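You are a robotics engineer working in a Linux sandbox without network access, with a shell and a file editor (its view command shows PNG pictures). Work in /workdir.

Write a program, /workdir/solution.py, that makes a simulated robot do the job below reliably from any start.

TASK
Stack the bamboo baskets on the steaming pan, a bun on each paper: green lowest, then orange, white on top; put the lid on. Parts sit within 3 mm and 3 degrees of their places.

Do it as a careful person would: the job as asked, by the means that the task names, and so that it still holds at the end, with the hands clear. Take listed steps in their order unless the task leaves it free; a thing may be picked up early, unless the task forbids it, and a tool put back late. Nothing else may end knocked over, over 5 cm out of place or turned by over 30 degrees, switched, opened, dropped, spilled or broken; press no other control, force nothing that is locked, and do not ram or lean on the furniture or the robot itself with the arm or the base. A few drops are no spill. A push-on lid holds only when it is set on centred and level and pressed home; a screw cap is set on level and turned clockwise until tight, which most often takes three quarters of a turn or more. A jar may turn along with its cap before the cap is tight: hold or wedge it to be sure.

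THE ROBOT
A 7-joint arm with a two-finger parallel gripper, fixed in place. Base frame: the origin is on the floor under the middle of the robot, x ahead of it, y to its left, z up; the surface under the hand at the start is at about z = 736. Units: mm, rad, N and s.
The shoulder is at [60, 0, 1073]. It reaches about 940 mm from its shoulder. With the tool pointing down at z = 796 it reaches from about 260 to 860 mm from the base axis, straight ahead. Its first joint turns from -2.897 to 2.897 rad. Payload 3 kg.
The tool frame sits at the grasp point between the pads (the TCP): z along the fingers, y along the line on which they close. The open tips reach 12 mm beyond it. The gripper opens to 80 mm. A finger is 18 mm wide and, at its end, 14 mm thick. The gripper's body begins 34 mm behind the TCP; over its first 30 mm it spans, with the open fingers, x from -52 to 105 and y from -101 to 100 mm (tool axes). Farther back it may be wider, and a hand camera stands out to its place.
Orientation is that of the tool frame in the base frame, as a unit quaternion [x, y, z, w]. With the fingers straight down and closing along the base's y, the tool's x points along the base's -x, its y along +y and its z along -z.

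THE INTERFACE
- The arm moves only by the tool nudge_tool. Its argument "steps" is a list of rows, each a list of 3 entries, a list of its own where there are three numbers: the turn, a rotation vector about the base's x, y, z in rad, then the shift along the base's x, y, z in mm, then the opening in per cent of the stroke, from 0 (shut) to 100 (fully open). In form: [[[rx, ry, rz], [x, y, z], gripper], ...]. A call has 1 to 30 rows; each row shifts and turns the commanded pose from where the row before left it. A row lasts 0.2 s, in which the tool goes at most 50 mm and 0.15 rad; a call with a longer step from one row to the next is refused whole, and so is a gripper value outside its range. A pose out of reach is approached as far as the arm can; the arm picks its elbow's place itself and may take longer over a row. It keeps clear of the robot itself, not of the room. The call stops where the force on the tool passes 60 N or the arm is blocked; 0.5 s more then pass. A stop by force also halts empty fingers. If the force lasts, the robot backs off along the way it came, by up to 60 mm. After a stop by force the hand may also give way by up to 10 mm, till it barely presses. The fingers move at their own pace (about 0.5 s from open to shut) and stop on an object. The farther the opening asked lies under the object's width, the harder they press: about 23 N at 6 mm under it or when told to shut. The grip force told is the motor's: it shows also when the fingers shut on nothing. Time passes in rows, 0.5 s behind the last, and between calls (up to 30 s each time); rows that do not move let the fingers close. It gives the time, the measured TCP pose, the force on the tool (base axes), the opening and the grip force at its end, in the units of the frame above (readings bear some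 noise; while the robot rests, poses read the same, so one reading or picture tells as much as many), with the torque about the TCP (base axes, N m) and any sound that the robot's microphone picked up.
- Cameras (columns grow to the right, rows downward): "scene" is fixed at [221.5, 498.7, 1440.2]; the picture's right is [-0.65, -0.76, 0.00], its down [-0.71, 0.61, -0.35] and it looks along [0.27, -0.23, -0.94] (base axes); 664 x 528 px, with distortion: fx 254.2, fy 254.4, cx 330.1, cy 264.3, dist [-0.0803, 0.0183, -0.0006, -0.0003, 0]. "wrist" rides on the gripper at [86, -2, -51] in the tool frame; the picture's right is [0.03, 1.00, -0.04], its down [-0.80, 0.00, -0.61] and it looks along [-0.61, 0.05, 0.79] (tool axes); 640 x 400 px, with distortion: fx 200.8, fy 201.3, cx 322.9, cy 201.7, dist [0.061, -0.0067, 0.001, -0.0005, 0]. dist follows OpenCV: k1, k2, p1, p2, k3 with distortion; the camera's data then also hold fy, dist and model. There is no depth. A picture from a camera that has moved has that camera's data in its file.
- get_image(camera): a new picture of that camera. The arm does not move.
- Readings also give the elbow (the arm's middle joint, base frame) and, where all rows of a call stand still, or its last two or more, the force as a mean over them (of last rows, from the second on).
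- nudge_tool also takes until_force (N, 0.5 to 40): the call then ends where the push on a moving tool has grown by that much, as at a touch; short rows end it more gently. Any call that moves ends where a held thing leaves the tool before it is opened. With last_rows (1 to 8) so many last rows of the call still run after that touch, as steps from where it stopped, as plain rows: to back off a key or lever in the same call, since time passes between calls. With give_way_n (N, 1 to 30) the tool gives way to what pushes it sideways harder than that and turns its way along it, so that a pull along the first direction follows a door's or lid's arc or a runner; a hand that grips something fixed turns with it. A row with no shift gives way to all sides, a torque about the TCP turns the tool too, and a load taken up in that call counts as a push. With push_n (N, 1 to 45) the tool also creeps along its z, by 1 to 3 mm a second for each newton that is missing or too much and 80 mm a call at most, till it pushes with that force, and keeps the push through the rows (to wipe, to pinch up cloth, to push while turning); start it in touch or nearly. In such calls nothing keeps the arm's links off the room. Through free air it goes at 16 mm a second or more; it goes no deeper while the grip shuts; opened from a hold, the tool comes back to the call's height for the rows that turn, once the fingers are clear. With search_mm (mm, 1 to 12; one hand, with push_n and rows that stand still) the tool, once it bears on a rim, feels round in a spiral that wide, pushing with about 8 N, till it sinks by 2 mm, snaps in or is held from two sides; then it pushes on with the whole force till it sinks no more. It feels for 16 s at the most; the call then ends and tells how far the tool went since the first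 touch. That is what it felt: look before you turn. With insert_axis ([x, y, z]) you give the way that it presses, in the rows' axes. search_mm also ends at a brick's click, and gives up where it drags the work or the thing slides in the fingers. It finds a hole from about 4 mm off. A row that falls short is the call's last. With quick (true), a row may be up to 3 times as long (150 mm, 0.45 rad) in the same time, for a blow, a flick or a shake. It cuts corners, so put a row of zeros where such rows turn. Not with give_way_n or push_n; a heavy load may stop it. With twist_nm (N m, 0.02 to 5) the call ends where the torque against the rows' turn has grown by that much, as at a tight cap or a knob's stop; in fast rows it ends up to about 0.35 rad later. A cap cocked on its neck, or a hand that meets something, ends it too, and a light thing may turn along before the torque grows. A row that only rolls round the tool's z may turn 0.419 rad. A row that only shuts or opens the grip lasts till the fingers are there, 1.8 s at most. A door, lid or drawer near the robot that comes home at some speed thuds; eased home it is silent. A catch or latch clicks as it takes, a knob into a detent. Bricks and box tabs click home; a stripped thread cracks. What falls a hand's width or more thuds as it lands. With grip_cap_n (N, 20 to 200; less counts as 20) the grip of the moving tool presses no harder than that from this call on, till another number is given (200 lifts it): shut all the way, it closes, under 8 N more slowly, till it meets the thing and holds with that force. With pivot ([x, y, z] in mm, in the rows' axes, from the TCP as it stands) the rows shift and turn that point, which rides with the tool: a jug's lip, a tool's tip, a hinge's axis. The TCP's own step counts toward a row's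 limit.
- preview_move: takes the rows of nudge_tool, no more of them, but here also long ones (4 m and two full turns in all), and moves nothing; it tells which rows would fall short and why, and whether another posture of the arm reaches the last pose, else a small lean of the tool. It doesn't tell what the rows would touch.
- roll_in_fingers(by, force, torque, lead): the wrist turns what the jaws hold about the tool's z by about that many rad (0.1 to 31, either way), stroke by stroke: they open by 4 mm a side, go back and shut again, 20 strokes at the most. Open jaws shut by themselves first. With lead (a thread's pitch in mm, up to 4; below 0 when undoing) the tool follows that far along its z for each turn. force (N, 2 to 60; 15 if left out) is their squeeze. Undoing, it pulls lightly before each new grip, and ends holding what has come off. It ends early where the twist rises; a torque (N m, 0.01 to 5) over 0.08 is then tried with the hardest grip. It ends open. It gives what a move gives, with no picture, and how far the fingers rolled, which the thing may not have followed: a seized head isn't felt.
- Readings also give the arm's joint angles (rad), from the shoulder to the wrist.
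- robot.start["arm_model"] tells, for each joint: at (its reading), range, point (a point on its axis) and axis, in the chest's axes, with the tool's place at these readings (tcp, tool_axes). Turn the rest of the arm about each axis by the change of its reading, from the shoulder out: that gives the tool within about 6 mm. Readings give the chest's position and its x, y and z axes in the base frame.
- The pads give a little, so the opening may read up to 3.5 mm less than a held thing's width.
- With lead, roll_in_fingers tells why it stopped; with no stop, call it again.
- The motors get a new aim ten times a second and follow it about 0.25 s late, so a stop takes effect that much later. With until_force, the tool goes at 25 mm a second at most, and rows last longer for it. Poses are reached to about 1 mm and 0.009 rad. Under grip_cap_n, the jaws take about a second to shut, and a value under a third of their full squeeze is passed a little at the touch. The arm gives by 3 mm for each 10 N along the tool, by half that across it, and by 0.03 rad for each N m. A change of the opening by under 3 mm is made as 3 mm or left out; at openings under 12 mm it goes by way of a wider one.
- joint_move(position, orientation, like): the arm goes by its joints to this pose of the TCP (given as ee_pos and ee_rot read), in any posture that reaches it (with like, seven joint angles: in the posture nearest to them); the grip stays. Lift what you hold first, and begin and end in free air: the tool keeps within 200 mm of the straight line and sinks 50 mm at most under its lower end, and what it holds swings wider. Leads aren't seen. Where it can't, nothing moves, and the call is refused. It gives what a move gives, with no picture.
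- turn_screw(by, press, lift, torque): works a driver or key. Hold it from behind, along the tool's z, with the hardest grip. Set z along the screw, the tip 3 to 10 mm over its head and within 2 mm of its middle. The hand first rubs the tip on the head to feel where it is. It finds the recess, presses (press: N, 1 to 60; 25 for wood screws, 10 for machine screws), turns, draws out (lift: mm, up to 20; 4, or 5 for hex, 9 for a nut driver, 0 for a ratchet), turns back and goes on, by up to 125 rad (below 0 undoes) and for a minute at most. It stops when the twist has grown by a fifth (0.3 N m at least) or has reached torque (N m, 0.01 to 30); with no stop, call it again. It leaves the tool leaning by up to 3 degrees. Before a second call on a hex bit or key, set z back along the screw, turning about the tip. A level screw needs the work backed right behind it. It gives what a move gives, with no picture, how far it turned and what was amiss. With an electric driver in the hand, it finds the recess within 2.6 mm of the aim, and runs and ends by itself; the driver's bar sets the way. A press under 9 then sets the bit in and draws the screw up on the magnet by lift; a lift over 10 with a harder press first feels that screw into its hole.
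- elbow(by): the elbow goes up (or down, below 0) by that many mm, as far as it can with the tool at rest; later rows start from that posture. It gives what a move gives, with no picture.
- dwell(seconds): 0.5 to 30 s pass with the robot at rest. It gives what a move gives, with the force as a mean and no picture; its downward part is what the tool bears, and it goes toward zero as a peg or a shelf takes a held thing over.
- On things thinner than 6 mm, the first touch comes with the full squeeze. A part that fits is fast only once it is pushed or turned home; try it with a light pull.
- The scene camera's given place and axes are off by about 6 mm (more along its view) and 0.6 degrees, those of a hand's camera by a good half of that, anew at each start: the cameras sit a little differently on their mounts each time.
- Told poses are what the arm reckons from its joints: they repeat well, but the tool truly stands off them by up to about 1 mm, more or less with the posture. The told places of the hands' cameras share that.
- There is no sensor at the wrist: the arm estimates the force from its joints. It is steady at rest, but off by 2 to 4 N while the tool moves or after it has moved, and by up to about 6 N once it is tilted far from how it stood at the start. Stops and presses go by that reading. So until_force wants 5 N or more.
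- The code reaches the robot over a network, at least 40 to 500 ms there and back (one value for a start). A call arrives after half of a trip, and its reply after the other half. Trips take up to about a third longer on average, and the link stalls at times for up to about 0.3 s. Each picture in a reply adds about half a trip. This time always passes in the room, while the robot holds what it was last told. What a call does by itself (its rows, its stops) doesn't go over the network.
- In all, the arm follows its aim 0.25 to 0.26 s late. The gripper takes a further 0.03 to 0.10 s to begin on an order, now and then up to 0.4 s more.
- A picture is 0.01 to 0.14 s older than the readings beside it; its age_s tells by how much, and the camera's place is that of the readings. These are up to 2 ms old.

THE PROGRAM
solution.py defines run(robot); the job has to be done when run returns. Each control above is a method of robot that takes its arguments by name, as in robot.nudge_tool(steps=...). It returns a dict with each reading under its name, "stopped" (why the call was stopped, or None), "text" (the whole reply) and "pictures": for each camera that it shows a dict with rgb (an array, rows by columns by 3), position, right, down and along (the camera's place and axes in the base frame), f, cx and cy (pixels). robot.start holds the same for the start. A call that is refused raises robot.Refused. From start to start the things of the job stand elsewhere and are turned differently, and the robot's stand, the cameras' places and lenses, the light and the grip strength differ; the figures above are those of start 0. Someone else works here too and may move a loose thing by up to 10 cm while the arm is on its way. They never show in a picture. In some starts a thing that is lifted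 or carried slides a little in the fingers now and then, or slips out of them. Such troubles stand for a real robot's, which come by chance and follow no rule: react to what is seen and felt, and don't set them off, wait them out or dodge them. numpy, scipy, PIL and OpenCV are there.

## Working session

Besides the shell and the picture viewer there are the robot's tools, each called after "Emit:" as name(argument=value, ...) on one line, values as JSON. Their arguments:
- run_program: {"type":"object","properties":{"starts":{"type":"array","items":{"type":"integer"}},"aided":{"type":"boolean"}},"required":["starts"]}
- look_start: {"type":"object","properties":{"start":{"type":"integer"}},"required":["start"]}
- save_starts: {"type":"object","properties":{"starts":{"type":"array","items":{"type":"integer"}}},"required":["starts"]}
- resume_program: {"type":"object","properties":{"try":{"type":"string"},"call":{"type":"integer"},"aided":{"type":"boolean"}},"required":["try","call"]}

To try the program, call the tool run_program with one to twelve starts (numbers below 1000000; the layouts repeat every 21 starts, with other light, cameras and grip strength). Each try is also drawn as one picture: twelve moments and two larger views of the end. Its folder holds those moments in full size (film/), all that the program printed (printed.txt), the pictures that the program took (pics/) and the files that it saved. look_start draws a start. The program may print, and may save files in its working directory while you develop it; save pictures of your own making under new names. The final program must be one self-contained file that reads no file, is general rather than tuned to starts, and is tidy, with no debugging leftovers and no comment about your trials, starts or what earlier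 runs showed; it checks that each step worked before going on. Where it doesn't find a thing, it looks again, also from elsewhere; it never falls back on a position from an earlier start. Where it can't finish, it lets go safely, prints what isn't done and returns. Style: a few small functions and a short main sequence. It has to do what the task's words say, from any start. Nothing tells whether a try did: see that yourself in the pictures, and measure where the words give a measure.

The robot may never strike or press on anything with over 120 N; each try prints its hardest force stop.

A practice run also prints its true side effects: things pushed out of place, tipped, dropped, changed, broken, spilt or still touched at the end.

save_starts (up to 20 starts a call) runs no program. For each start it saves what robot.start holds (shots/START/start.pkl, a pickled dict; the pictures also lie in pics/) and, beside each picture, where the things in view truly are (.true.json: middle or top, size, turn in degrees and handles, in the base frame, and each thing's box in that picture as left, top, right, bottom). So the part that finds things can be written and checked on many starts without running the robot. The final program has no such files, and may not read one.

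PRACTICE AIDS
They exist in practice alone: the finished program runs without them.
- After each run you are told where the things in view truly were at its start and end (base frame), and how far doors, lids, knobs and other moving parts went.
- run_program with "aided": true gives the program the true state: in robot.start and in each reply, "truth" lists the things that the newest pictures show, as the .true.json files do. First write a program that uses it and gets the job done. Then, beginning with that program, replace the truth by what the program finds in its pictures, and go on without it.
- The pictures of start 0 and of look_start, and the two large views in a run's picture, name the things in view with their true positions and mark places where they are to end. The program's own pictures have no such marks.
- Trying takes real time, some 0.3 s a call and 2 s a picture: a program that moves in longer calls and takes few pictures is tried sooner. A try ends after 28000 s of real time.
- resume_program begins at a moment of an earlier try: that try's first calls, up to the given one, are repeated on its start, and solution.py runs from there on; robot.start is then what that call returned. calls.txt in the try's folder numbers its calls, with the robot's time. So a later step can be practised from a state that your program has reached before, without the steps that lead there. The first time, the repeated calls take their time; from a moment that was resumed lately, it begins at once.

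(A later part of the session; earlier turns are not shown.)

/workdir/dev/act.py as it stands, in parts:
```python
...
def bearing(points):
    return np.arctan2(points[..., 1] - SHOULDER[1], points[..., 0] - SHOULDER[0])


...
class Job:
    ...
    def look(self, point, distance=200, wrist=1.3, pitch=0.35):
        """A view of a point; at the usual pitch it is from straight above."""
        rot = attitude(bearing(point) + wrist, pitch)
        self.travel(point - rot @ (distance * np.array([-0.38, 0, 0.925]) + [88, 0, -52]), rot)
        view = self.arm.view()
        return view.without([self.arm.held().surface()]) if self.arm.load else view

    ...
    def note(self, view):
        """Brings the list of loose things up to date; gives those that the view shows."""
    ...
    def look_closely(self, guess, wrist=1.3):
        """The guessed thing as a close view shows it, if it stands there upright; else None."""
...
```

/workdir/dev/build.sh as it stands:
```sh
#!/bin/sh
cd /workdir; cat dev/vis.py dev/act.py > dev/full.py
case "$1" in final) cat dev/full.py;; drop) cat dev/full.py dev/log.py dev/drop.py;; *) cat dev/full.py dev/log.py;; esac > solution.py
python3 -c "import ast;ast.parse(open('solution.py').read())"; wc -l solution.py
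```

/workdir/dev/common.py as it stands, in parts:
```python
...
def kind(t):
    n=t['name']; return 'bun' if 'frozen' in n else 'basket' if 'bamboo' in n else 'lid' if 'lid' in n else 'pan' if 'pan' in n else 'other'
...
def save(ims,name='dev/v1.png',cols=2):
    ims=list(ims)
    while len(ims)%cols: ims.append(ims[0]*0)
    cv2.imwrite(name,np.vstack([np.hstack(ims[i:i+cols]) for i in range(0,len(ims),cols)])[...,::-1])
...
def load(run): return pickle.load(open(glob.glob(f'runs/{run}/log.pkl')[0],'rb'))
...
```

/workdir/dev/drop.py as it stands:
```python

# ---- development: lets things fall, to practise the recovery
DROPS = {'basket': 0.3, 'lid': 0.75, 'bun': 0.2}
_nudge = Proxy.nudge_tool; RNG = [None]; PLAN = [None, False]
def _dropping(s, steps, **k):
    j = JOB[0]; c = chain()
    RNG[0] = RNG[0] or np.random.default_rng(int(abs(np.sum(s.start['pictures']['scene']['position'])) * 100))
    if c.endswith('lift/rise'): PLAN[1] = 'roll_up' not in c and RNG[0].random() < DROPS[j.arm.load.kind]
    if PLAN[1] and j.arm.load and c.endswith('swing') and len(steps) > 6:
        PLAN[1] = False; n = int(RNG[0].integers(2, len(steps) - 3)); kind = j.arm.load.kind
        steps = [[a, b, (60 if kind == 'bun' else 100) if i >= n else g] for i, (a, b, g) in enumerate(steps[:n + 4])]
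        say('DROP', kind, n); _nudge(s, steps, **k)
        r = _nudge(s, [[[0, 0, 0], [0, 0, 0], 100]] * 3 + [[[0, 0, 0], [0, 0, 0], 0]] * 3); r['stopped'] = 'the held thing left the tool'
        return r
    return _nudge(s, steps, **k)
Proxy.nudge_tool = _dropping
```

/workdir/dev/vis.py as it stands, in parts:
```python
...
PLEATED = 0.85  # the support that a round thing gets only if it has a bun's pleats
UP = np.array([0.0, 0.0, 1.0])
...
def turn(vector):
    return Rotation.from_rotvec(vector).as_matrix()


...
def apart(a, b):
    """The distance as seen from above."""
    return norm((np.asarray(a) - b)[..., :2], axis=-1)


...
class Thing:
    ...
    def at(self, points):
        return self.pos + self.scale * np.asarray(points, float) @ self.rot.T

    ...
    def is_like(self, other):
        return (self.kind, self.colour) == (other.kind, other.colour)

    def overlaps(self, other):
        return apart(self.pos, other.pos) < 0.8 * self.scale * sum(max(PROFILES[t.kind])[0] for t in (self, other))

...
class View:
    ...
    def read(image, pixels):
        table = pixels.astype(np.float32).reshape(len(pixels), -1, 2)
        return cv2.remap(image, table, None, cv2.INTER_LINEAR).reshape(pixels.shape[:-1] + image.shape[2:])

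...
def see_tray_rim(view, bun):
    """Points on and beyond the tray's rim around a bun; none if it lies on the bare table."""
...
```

View /workdir/dev/v1.png

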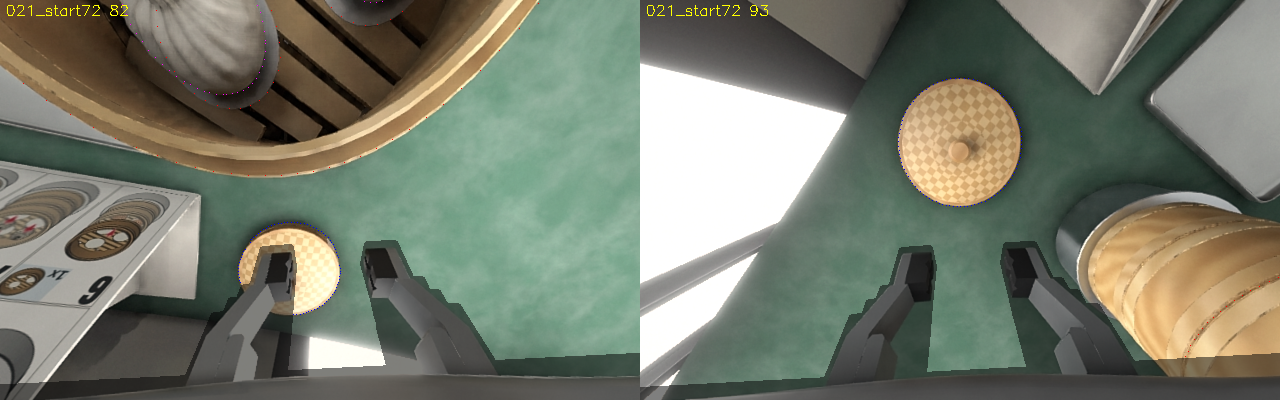

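```bash
cd /workdir && python3 - <<'E'
import sys
sys.path.insert(0,'dev'); from ed import F
a=F('act')
a.fn('look_closely','''    def look_closely(self, guess, wrists=(1.3, 2.3, 0.3)):
        """The guessed thing as one of a few close views shows it, if it stands there upright; else None."""
        def matches(thing):
            return thing.is_like(guess) and thing.overlaps(guess)

        for wrist in wrists:
            view = self.look(guess.at(20 * UP), 190 if guess.kind == "bun" else 230, wrist)
            seen = next(filter(matches, self.note(view)), None)
            if guess.kind == "bun":
                self.tray_rim = np.r_[self.tray_rim[apart(self.tray_rim, guess.pos) > 60], see_tray_rim(view, guess)]
            if seen and (guess.kind != "bun" or seen.support > PLEATED):
                return seen
        self.loose = [thing for thing in self.loose if not matches(thing)]
        return None
''')
a.r('''for wrist in [1.3, 2.3, 0.3] * 14:''','''for _ in range(36):''')
a.r('''max(guesses, key=appeal), wrist)''','''max(guesses, key=appeal))''')
a.r('''self.look_closely(guess) or''','''self.look_closely(guess, [1.3]) or''')
a.save()
E
awk 'length>120{print FILENAME": "FNR}' dev/act.py dev/vis.py; dev/build.sh
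```

```text
1212 solution.py
```

Emit:
run_program(starts=[76,72,84,85,86,87,88,89,90,91], aided=true)

```text
start 76: the program ran to its end; ended at 740 s after 304 calls; force stops 0; side effects: none; picture: runs/025_start76/film.png
truly, at the start (base frame, mm): steaming pan middle [573.0, 264.0, 767.0], turned -41.0 degrees; small bamboo basket middle [445.0, 413.0, 760.0], turned 140.0 degrees; frozen green bun middle [816.0, 119.0, 753.0], turned 82.0 degrees; frozen green bun middle [777.0, 177.0, 753.0], turned 165.0 degrees; frozen green bun middle [799.0, 31.0, 753.0], turned 94.0 degrees; small bamboo basket middle [740.0, 482.0, 760.0], turned -56.0 degrees; frozen orange bun middle [690.0, 36.0, 753.0], turned -154.0 degrees; frozen orange bun middle [760.0, 95.0, 753.0], turned 36.0 degrees; frozen orange bun middle [753.0, -30.0, 753.0], turned 78.0 degrees; small bamboo basket middle [263.0, 522.0, 760.0], turned 49.0 degrees; frozen white bun middle [857.0, 75.0, 753.0], turned 135.0 degrees; frozen white bun middle [708.0, 102.0, 753.0], turned 120.0 degrees; frozen white bun middle [641.0, 64.0, 753.0], turned -20.0 degrees; woven basket lid middle [574.0, 642.0, 762.0], turned -37.0 degrees
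truly, at the end (base frame, mm): steaming pan middle [573.0, 264.0, 767.0], turned -41.0 degrees; small bamboo basket middle [574.0, 263.0, 914.0], turned 78.0 degrees; small bamboo basket middle [574.0, 264.0, 821.0], turned -41.0 degrees; small bamboo basket middle [575.0, 263.0, 867.0], turned -41.0 degrees; woven basket lid middle [574.0, 261.0, 963.0], turned -38.0 degrees
The steamer is stacked, filled and covered.

start 72: the program ran to its end; ended at 732 s after 292 calls; force stops 0; side effects: none; picture: runs/025_start72/film.png
truly, at the start (base frame, mm): steaming pan middle [646.0, -64.0, 774.0], turned -171.0 degrees; small bamboo basket middle [569.0, 127.0, 767.0], turned -76.0 degrees; frozen green bun middle [654.0, -360.0, 761.0], turned 2.0 degrees; frozen green bun middle [612.0, -255.0, 761.0], turned 114.0 degrees; frozen green bun middle [734.0, -239.0, 761.0], turned -97.0 degrees; small bamboo basket middle [846.0, 246.0, 767.0], turned 13.0 degrees; frozen orange bun middle [591.0, -301.0, 761.0], turned -98.0 degrees; frozen orange bun middle [718.0, -359.0, 761.0], turned 94.0 degrees; frozen orange bun middle [583.0, -378.0, 761.0], turned 148.0 degrees; small bamboo basket middle [618.0, 388.0, 767.0], turned -31.0 degrees; frozen white bun middle [660.0, -295.0, 761.0], turned -63.0 degrees; frozen white bun middle [729.0, -296.0, 761.0], turned 2.0 degrees; frozen white bun middle [670.0, -240.0, 761.0], turned -32.0 degrees; woven basket lid middle [905.0, -32.0, 770.0], turned -89.0 degrees
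truly, at the end (base frame, mm): steaming pan middle [646.0, -64.0, 774.0], turned -171.0 degrees; small bamboo basket middle [647.0, -65.0, 914.0], turned -111.0 degrees; small bamboo basket middle [645.0, -64.0, 826.0], turned 8.0 degrees; small bamboo basket middle [646.0, -65.0, 870.0], turned -111.0 degrees; woven basket lid middle [646.0, -65.0, 961.0], turned -160.0 degrees
The steamer is stacked, filled and covered.

start 84: the program ran to its end; ended at 615 s after 294 calls; force stops 0; side effects: none; picture: runs/025_start84/film.png
truly, at the start (base frame, mm): steaming pan middle [523.0, 388.0, 767.0], turned 53.0 degrees; small bamboo basket middle [409.0, 536.0, 760.0], turned -28.0 degrees; frozen green bun middle [782.0, 202.0, 755.0], turned -146.0 degrees; frozen green bun middle [724.0, 158.0, 755.0], turned 35.0 degrees; frozen green bun middle [714.0, 291.0, 755.0], turned -96.0 degrees; small bamboo basket middle [484.0, 771.0, 760.0], turned -6.0 degrees; frozen orange bun middle [627.0, 253.0, 755.0], turned 129.0 degrees; frozen orange bun middle [608.0, 182.0, 755.0], turned 16.0 degrees; frozen orange bun middle [789.0, 288.0, 755.0], turned -51.0 degrees; small bamboo basket middle [637.0, 587.0, 760.0], turned 10.0 degrees; frozen white bun middle [697.0, 230.0, 755.0], turned 20.0 degrees; frozen white bun middle [665.0, 190.0, 755.0], turned 66.0 degrees; frozen white bun middle [664.0, 301.0, 755.0], turned -109.0 degrees; woven basket lid middle [203.0, 636.0, 763.0], turned -23.0 degrees; soup bun tray middle [705.0, 237.0, 741.0], turned -20.0 degrees
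truly, at the end (base frame, mm): steaming pan middle [523.0, 388.0, 767.0], turned 53.0 degrees; small bamboo basket middle [524.0, 388.0, 903.0], turned -68.0 degrees; small bamboo basket middle [523.0, 389.0, 817.0], turned -67.0 degrees; small bamboo basket middle [523.0, 388.0, 860.0], turned -67.0 degrees; woven basket lid middle [523.0, 388.0, 948.0], turned -60.0 degrees
Trying again: the bun is not where it was.
The steamer is stacked, filled and covered.

start 85: the program ran to its end; ended at 725 s after 284 calls; force stops 0; side effects: none; picture: runs/025_start85/film.png
truly, at the start (base frame, mm): steaming pan middle [570.0, -69.0, 764.0], turned -79.0 degrees; small bamboo basket middle [556.0, 126.0, 757.0], turned -89.0 degrees; frozen green bun middle [577.0, -335.0, 751.0], turned 136.0 degrees; frozen green bun middle [636.0, -334.0, 751.0], turned 66.0 degrees; frozen green bun middle [723.0, -392.0, 751.0], turned -176.0 degrees; small bamboo basket middle [767.0, 39.0, 757.0], turned 108.0 degrees; frozen orange bun middle [575.0, -396.0, 751.0], turned 153.0 degrees; frozen orange bun middle [652.0, -269.0, 751.0], turned 116.0 degrees; frozen orange bun middle [728.0, -303.0, 751.0], turned -178.0 degrees; small bamboo basket middle [489.0, 324.0, 757.0], turned 96.0 degrees; frozen white bun middle [578.0, -279.0, 751.0], turned -74.0 degrees; frozen white bun middle [663.0, -408.0, 751.0], turned -130.0 degrees; frozen white bun middle [703.0, -237.0, 751.0], turned 36.0 degrees; woven basket lid middle [814.0, 243.0, 759.0], turned -94.0 degrees; red piston grip middle [608.0, 575.0, 747.0], turned -88.0 degrees
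truly, at the end (base frame, mm): steaming pan middle [570.0, -69.0, 764.0], turned -79.0 degrees; small bamboo basket middle [571.0, -68.0, 905.0], turned -79.0 degrees; small bamboo basket middle [570.0, -69.0, 816.0], turned 41.0 degrees; small bamboo basket middle [572.0, -68.0, 860.0], turned 41.0 degrees; woven basket lid middle [570.0, -69.0, 953.0], turned -94.0 degrees
The steamer is stacked, filled and covered.

start 86: the program ran to its end; ended at 686 s after 309 calls; force stops 0; side effects: none; picture: runs/025_start86/film.png
truly, at the start (base frame, mm): steaming pan middle [448.0, 49.0, 772.0], turned -66.0 degrees; small bamboo basket middle [767.0, 192.0, 765.0], turned 109.0 degrees; frozen green bun middle [555.0, -238.0, 760.0], turned 95.0 degrees; frozen green bun middle [547.0, -149.0, 760.0], turned -125.0 degrees; frozen green bun middle [679.0, -191.0, 760.0], turned 18.0 degrees; small bamboo basket middle [701.0, 448.0, 765.0], turned -164.0 degrees; frozen orange bun middle [661.0, -138.0, 760.0], turned -53.0 degrees; frozen orange bun middle [603.0, -167.0, 760.0], turned 173.0 degrees; frozen orange bun middle [734.0, -288.0, 760.0], turned -148.0 degrees; small bamboo basket middle [391.0, 488.0, 765.0], turned -131.0 degrees; frozen white bun middle [611.0, -217.0, 760.0], turned 20.0 degrees; frozen white bun middle [650.0, -307.0, 760.0], turned -95.0 degrees; frozen white bun middle [590.0, -315.0, 760.0], turned 69.0 degrees; woven basket lid middle [415.0, 240.0, 768.0], turned 157.0 degrees; soup bun tray middle [634.0, -221.0, 748.0], turned -76.0 degrees
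truly, at the end (base frame, mm): steaming pan middle [448.0, 49.0, 772.0], turned -66.0 degrees; small bamboo basket middle [449.0, 48.0, 860.0], turned 55.0 degrees; small bamboo basket middle [447.0, 48.0, 819.0], turned 54.0 degrees; small bamboo basket middle [448.0, 49.0, 901.0], turned 175.0 degrees; woven basket lid middle [447.0, 49.0, 944.0], turned 162.0 degrees
Trying again: the basket is not where it was.
The steamer is stacked, filled and covered.

start 87: the program ran to its end; ended at 700 s after 278 calls; force stops 0; side effects: none; picture: runs/025_start87/film.png
truly, at the start (base frame, mm): steaming pan middle [598.0, 293.0, 781.0], turned -68.0 degrees; small bamboo basket middle [369.0, 440.0, 774.0], turned 46.0 degrees; frozen green bun middle [800.0, 130.0, 768.0], turned -64.0 degrees; frozen green bun middle [737.0, 192.0, 768.0], turned -114.0 degrees; frozen green bun middle [743.0, 88.0, 768.0], turned 174.0 degrees; small bamboo basket middle [273.0, 693.0, 774.0], turned -43.0 degrees; frozen orange bun middle [778.0, 45.0, 768.0], turned -152.0 degrees; frozen orange bun middle [876.0, 115.0, 768.0], turned -121.0 degrees; frozen orange bun middle [704.0, 145.0, 768.0], turned -60.0 degrees; small bamboo basket middle [731.0, 481.0, 774.0], turned -67.0 degrees; frozen white bun middle [844.0, 161.0, 768.0], turned 21.0 degrees; frozen white bun middle [845.0, 72.0, 768.0], turned -46.0 degrees; frozen white bun middle [812.0, 203.0, 768.0], turned 90.0 degrees; woven basket lid middle [582.0, 581.0, 777.0], turned -39.0 degrees
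truly, at the end (base frame, mm): steaming pan middle [598.0, 293.0, 781.0], turned -68.0 degrees; small bamboo basket middle [598.0, 293.0, 836.0], turned 52.0 degrees; small bamboo basket middle [598.0, 293.0, 932.0], turned -68.0 degrees; small bamboo basket middle [597.0, 293.0, 884.0], turned 173.0 degrees; woven basket lid middle [598.0, 292.0, 982.0], turned -57.0 degrees
The steamer is stacked, filled and covered.

start 88: the program ran to its end; ended at 621 s after 291 calls; force stops 0; side effects: none; picture: runs/025_start88/film.png
truly, at the start (base frame, mm): steaming pan middle [495.0, 469.0, 774.0], turned 165.0 degrees; small bamboo basket middle [304.0, 580.0, 768.0], turned -34.0 degrees; frozen green bun middle [792.0, 319.0, 762.0], turned -168.0 degrees; frozen green bun middle [746.0, 262.0, 762.0], turned -132.0 degrees; frozen green bun middle [743.0, 358.0, 762.0], turned 80.0 degrees; small bamboo basket middle [579.0, 713.0, 768.0], turned -11.0 degrees; frozen orange bun middle [698.0, 399.0, 762.0], turned -115.0 degrees; frozen orange bun middle [663.0, 365.0, 762.0], turned 162.0 degrees; frozen orange bun middle [654.0, 302.0, 762.0], turned 40.0 degrees; small bamboo basket middle [118.0, 786.0, 768.0], turned -125.0 degrees; frozen white bun middle [745.0, 429.0, 762.0], turned -168.0 degrees; frozen white bun middle [793.0, 390.0, 762.0], turned -67.0 degrees; frozen white bun middle [811.0, 263.0, 762.0], turned 73.0 degrees; woven basket lid middle [386.0, 763.0, 770.0], turned -56.0 degrees
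truly, at the end (base frame, mm): steaming pan middle [495.0, 469.0, 774.0], turned 165.0 degrees; small bamboo basket middle [497.0, 470.0, 912.0], turned -75.0 degrees; small bamboo basket middle [496.0, 470.0, 869.0], turned -75.0 degrees; small bamboo basket middle [497.0, 470.0, 825.0], turned 165.0 degrees; woven basket lid middle [497.0, 469.0, 958.0], turned -30.0 degrees
Trying again: the fingers missed the bun.
The steamer is stacked, filled and covered.

start 89: the program ran to its end; ended at 682 s after 297 calls; force stops 0; side effects: none; picture: runs/025_start89/film.png
truly, at the start (base frame, mm): steaming pan middle [544.0, 393.0, 763.0], turned -15.0 degrees; small bamboo basket middle [288.0, 414.0, 756.0], turned 33.0 degrees; frozen green bun middle [686.0, 203.0, 751.0], turned 101.0 degrees; frozen green bun middle [697.0, 77.0, 751.0], turned -106.0 degrees; frozen green bun middle [635.0, 127.0, 751.0], turned -136.0 degrees; small bamboo basket middle [665.0, 606.0, 756.0], turned -148.0 degrees; frozen orange bun middle [591.0, 156.0, 751.0], turned -110.0 degrees; frozen orange bun middle [631.0, 198.0, 751.0], turned -162.0 degrees; frozen orange bun middle [715.0, 244.0, 751.0], turned 112.0 degrees; small bamboo basket middle [103.0, 592.0, 756.0], turned -35.0 degrees; frozen white bun middle [745.0, 206.0, 751.0], turned 102.0 degrees; frozen white bun middle [722.0, 143.0, 751.0], turned 85.0 degrees; frozen white bun middle [673.0, 270.0, 751.0], turned -17.0 degrees; woven basket lid middle [345.0, 696.0, 758.0], turned -24.0 degrees; soup bun tray middle [680.0, 188.0, 738.0], turned -34.0 degrees
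truly, at the end (base frame, mm): steaming pan middle [543.0, 393.0, 763.0], turned -15.0 degrees; small bamboo basket middle [543.0, 394.0, 853.0], turned 45.0 degrees; small bamboo basket middle [543.0, 394.0, 895.0], turned 164.0 degrees; small bamboo basket middle [542.0, 394.0, 811.0], turned -76.0 degrees; woven basket lid middle [542.0, 393.0, 939.0], turned -50.0 degrees
The steamer is stacked, filled and covered.

start 90: the program ran to its end; ended at 715 s after 341 calls; force stops 0; side effects: none; picture: runs/025_start90/film.png
truly, at the start (base frame, mm): steaming pan middle [376.0, 548.0, 768.0], turned -37.0 degrees; small bamboo basket middle [224.0, 663.0, 760.0], turned -21.0 degrees; frozen green bun middle [527.0, 495.0, 754.0], turned 12.0 degrees; frozen green bun middle [510.0, 365.0, 754.0], turned -25.0 degrees; frozen green bun middle [638.0, 323.0, 754.0], turned -1.0 degrees; small bamboo basket middle [257.0, 844.0, 760.0], turned -126.0 degrees; frozen orange bun middle [674.0, 458.0, 754.0], turned -31.0 degrees; frozen orange bun middle [520.0, 424.0, 754.0], turned -36.0 degrees; frozen orange bun middle [622.0, 472.0, 754.0], turned 88.0 degrees; small bamboo basket middle [420.0, 785.0, 760.0], turned 121.0 degrees; frozen white bun middle [574.0, 372.0, 754.0], turned 22.0 degrees; frozen white bun middle [588.0, 423.0, 754.0], turned -99.0 degrees; frozen white bun middle [642.0, 395.0, 754.0], turned -120.0 degrees; woven basket lid middle [26.0, 725.0, 763.0], turned -47.0 degrees
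truly, at the end (base frame, mm): steaming pan middle [412.0, 487.0, 768.0], turned -57.0 degrees; small bamboo basket middle [412.0, 487.0, 821.0], turned -57.0 degrees; small bamboo basket middle [412.0, 486.0, 913.0], turned -176.0 degrees; small bamboo basket middle [412.0, 487.0, 867.0], turned -177.0 degrees; woven basket lid middle [412.0, 486.0, 962.0], turned -93.0 degrees
Trying again: the basket is not where it was.
The steamer is stacked, filled and covered.

start 91: the program ran to its end; ended at 664 s after 304 calls; force stops 0; side effects: none; picture: runs/025_start91/film.png
truly, at the start (base frame, mm): steaming pan middle [570.0, -125.0, 776.0], turned -96.0 degrees; small bamboo basket middle [580.0, 95.0, 769.0], turned -71.0 degrees; frozen green bun middle [540.0, -373.0, 762.0], turned 81.0 degrees; frozen green bun middle [629.0, -466.0, 762.0], turned 72.0 degrees; frozen green bun middle [685.0, -459.0, 762.0], turned 11.0 degrees; small bamboo basket middle [812.0, 257.0, 769.0], turned -5.0 degrees; frozen orange bun middle [696.0, -304.0, 762.0], turned -145.0 degrees; frozen orange bun middle [604.0, -336.0, 762.0], turned 150.0 degrees; frozen orange bun middle [545.0, -318.0, 762.0], turned 173.0 degrees; small bamboo basket middle [833.0, -38.0, 769.0], turned 7.0 degrees; frozen white bun middle [630.0, -391.0, 762.0], turned 138.0 degrees; frozen white bun middle [544.0, -478.0, 762.0], turned 101.0 degrees; frozen white bun middle [691.0, -359.0, 762.0], turned -166.0 degrees; woven basket lid middle [466.0, 347.0, 772.0], turned -109.0 degrees
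truly, at the end (base frame, mm): steaming pan middle [570.0, -125.0, 776.0], turned -96.0 degrees; small bamboo basket middle [569.0, -126.0, 926.0], turned -95.0 degrees; small bamboo basket middle [570.0, -126.0, 831.0], turned -95.0 degrees; small bamboo basket middle [569.0, -126.0, 879.0], turned 26.0 degrees; woven basket lid middle [569.0, -125.0, 976.0], turned -163.0 degrees
The steamer is stacked, filled and covered.
```

```bash
cd /workdir; python3 dev/sum.py 025; grep -c "let_go n" runs/025*/trace.txt | grep -v ":0"
```

```text
025_start72 bgggbooobwwwl | b0.5 b0.2 b0.9 l0.5
      g0.7 g0.1 g0.4 dyaw0 | o1.0 o0.7 o0.3 dyaw-0 | w1.4 w1.2 w2.1 dyaw-0
025_start76 bgggbooobbwwwl | b0.7 b1.2(g2.1 s0.87) b2.3! b0.8 l1.7
      g0.2 g0.9 g0.8 dyaw0 | o0.9 o1.3 o1.0 dyaw0 | w0.3 w2.3 w1.4 dyaw1
025_start84 bggggboooobwwwl | b0.6 b0.8 b1.0 l0.7
      g1.0 g0.9 g1.7 dyaw-0 | o1.5 o1.2 o1.2 dyaw-1 | w1.7 w1.1 w1.1 dyaw0
025_start85 bgggbooobwwwl | b0.7 b1.8 b1.3 l0.9
      g1.1 g1.0 g0.6 dyaw-1 | o0.4 o1.2 o0.1 dyaw-0 | w1.4 w1.8 w1.2 dyaw-0
025_start86 bggggbbooobwwwl | b0.8 b1.1 b0.9 l0.8
      g0.9 g0.6 g0.3 dyaw1 | o0.7 o0.6 o1.1 dyaw-0 | w0.7 w0.7 w0.9 dyaw-0
025_start87 bgggbooobwwwl | b0.6 b1.4 b0.7 l0.4
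      g0.6 g0.5 g1.0 dyaw1 | o0.4 o0.3 o0.5 dyaw-0 | w0.5 w0.6 w1.0 dyaw1
025_start88 bggggbooobwwwl | b1.2 b1.5 b1.6 l1.3
      g0.4 g0.9 g1.2 dyaw0 | o0.9 o0.4 o0.2 dyaw0 | w1.4 w0.4 w1.2 dyaw1
025_start89 bgggbbooobwwwl | b1.5 b2.3! b0.8 b1.2 l0.7
      g1.5 g0.2 g1.4 dyaw-1 | o1.4 o1.1 o1.3 dyaw-1 | w0.9 w0.3 w0.5 dyaw-0
025_start90 bbgggbbbooobwwwl | b3.0! b0.5 b3.7! b0.6 b0.9 l0.5
      g0.5 g0.4 g0.7 dyaw0 | o0.5 o1.6 o1.4 dyaw1 | w0.5 w0.8 w1.5 dyaw1
025_start91 bgggbooobwwwwl | b1.0 b0.4 b1.0 l0.7
      g1.8 g0.3 g1.6 dyaw1 | o1.1 o0.8 o0.8 dyaw-0 | w1.0 w0.9 w1.4 dyaw1
```

```bash
cd /workdir; grep -n "^calib\|^on_top\|^hold.* basket\|SETBACK\|^see_top.* pan\|let_go n" runs/025_start90/trace.txt | cut -c1-250 | sed 's/ (0\..s)//; s/ttilt/tt/g' | head -30; cat > dev/t42.py <<'E'
from common import *
import os,re
E={'b1':[],'b2':[],'b3':[],'lid':[]}; M={'basket':[],'lid':[]}
for d in sorted(sum((glob.glob(f'runs/{a}*') for a in sys.argv[1:]),[])):
    if not os.path.exists(d+'/log.pkl'): continue
    L=pickle.load(open(d+'/log.pkl','rb')); T=L[-1][1]['truth']; P=[x for e in L for x in e[1]['truth'] if kind(x)=='pan'][-1]; p=np.array(P['centre'])
    S=sorted([x for x in T if kind(x) in('basket','lid') and apart(x['centre'],p)<10],key=lambda x:x['centre'][2]); R=turn(bearing(p)*UP)
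    if len(S)==4:
        for k,x in zip(E,S): E[k].append(((x['centre']-p)@R)[:2])
    for k,e,pe in re.findall(r'^on_top \S+ (basket|lid) .*?err \[(.*?)\].*?True.*?err \[(.*?)\]',open(d+'/trace.txt').read(),re.M):
        M[k].append(((np.array(e.split(),float)-np.array(pe.split(),float))@R)[:2])
for k,v in list(E.items())+list(M.items()): v=np.array(v); print(k,len(v),v.mean(0),v.std(0),np.sort(norm(v,axis=1))[-5:])
E
python3 dev/t42.py 012 013 014 021 024 025
```

```text
19:calibrate (2.6s) scale 1.045 table 733.9 [-1.5  0.1 -2.3] pan [375.8 547.8 733.9] sup 0.00 tilt 0.0 err [-0.2 -0.2 -0.7] tt 0
40:see_top pan [375.8 547.7 733.9] sup 0.00 tilt 0.0 err [-0.2 -0.3 -0.7] tt 0 diff [ 0.  -0.1]
41:on_top None
50:hold basket [224.1 662.2 733.9] sup 1.00 tilt 0.0 err [ 0.1 -0.8  0. ] tt 0 local [ -0.  -73.   33.4]
54:see_top pan [412.4 488.2 733.9] sup 0.00 tilt 0.0 err [ 0.4 -0.8 -0.7] tt 0 diff [0. 0.]
59:hold basket [576.1 474.1 823.8] sup 0.91 tilt 5.1 err [-1.  -0.2  0.8] tt 5 local [ -3.9 -72.5  40.1]
60:see_top pan [410.7 483.6 733.9] sup 0.00 tilt 0.0 err [-0.3 -0.4 -0.7] tt 0 diff [-1.7 -4.6]
74:on_top basket [411.9 485.2 794.9] sup 0.97 tilt 0.4 err [-0.1 -0.9  0. ] tt 0 off [-0.5 -3.   0.4] axis [-0.5 -3. ] False proud 0.9 PAN pan [412.4 488.2 733.9] sup 0.00 tilt 0.0 err [ 1.4  3.2 -0.7] tt 0
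80:hold basket [411.6 485.1 794.9] sup 0.97 tilt 0.4 err [-0.5 -1.1  0. ] tt 0 local [-0.4 73.  33.7]
84:hold basket [257.5 430.2 830.7] sup 0.95 tilt 0.2 err [ 0.4 -0.7  0.8] tt 0 local [-1.2 73.1 33.6]
85:see_top pan [411.2 484.6 733.9] sup 0.00 tilt 0.0 err [ 0.2 -0.4 -0.7] tt 0 diff [-1.2 -3.6]
100:on_top basket [411.9 488.3 794.9] sup 0.96 tilt 0.3 err [-0.2  0.2  0. ] tt 0 off [-0.5  0.1  0.4] axis [-0.5  0.1] True proud 0.8 PAN pan [412.4 488.2 733.9] sup 0.00 tilt 0.0 err [ 0.4  1.2 -0.7] tt 0
182:on_top None
189:SETBACK the basket is not where it was
193:on_top None
202:hold basket [416.5 731.8 733.9] sup 0.96 tilt 0.0 err [-0.5 -0.2  0. ] tt 0 local [ -0.1 -73.1  32.9]
206:hold basket [461.6 645.3 876.8] sup 0.97 tilt 0.1 err [-0.4 -1.7 -0. ] tt 0 local [ -0.9 -72.3  32.4]
221:on_top basket [412.2 489.5 840.8] sup 0.95 tilt 0.2 err [ 0.2 -0.4 -0.1] tt 0 off [0.9 2.6 0.3] axis [1.1 3.5] False proud 0.5 PAN pan [411.  486.  733.9] sup 0.83 tilt 0.0 err [-1.  -1.  -0.7] tt 0
227:hold basket [412.3 489.6 840.8] sup 0.95 tilt 0.2 err [ 0.3 -0.4 -0.1] tt 0 local [  0.2 -73.2  32.7]
231:hold basket [554.1 568.4 874.4] sup 0.97 tilt 0.3 err [-0.7 -0.6  0.5] tt 0 local [  0.5 -72.7  32.9]
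246:on_top basket [411.6 486.4 840.7] sup 0.96 tilt 0.2 err [-0.5 -0.5 -0.2] tt 0 off [ 0.3 -0.5  0.2] axis [0.5 0.4] True proud 0.5 PAN pan [411.  486.  733.9] sup 0.83 tilt 0.0 err [-1.  -1.  -0.7] tt 0
329:on_top None
338:hold basket [256.6 844.2 733.9] sup 0.98 tilt 0.0 err [-0.4  0.2  0. ] tt 0 local [  9.7 -72.9  31.7]
342:hold basket [574.2 458.3 922.8] sup 0.98 tilt 0.2 err [-0.9  0.4 -0. ] tt 0 local [  9.6 -72.4  31.7]
356:on_top basket [411.8 486.4 886.8] sup 0.95 tilt 0.1 err [-0.2  0.3 -0.1] tt 0 off [0.7 0.2 0.3] axis [0.7 0.5] True proud 0.4 PAN pan [411.1 485.9 733.9] sup 0.85 tilt 0.0 err [-0.9 -1.1 -0.7] tt 0
443:on_top None
470:on_top lid [411.7 486.2 932.1] sup 0.95 tilt 0.2 err [-0.4  0.2 -1.1] tt 0 off [-0.   0.4 -0.3] axis [0.1 0.5] True proud -0.1 PAN pan [411.6 485.7 733.9] sup 0.87 tilt 0.0 err [-0.4 -1.3 -0.7] tt 0
b1 52 [0.45 0.01] [0.81 0.77] [2.   2.24 2.24 2.24 2.24]
b2 52 [0.56 0.05] [0.82 0.73] [2.24 2.24 2.24 2.24 2.83]
b3 52 [0.36 0.1 ] [0.66 0.75] [1.41 1.41 2.   2.   2.24]
lid 52 [-0.33 -0.36] [0.71 0.86] [2.   2.   2.   2.24 3.16]
basket 166 [-0.01  0.19] [0.52 0.48] [1.3  1.3  1.33 1.57 1.66]
lid 52 [0.31 0.49] [0.59 0.63] [1.62 1.63 1.64 1.75 1.78]
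```

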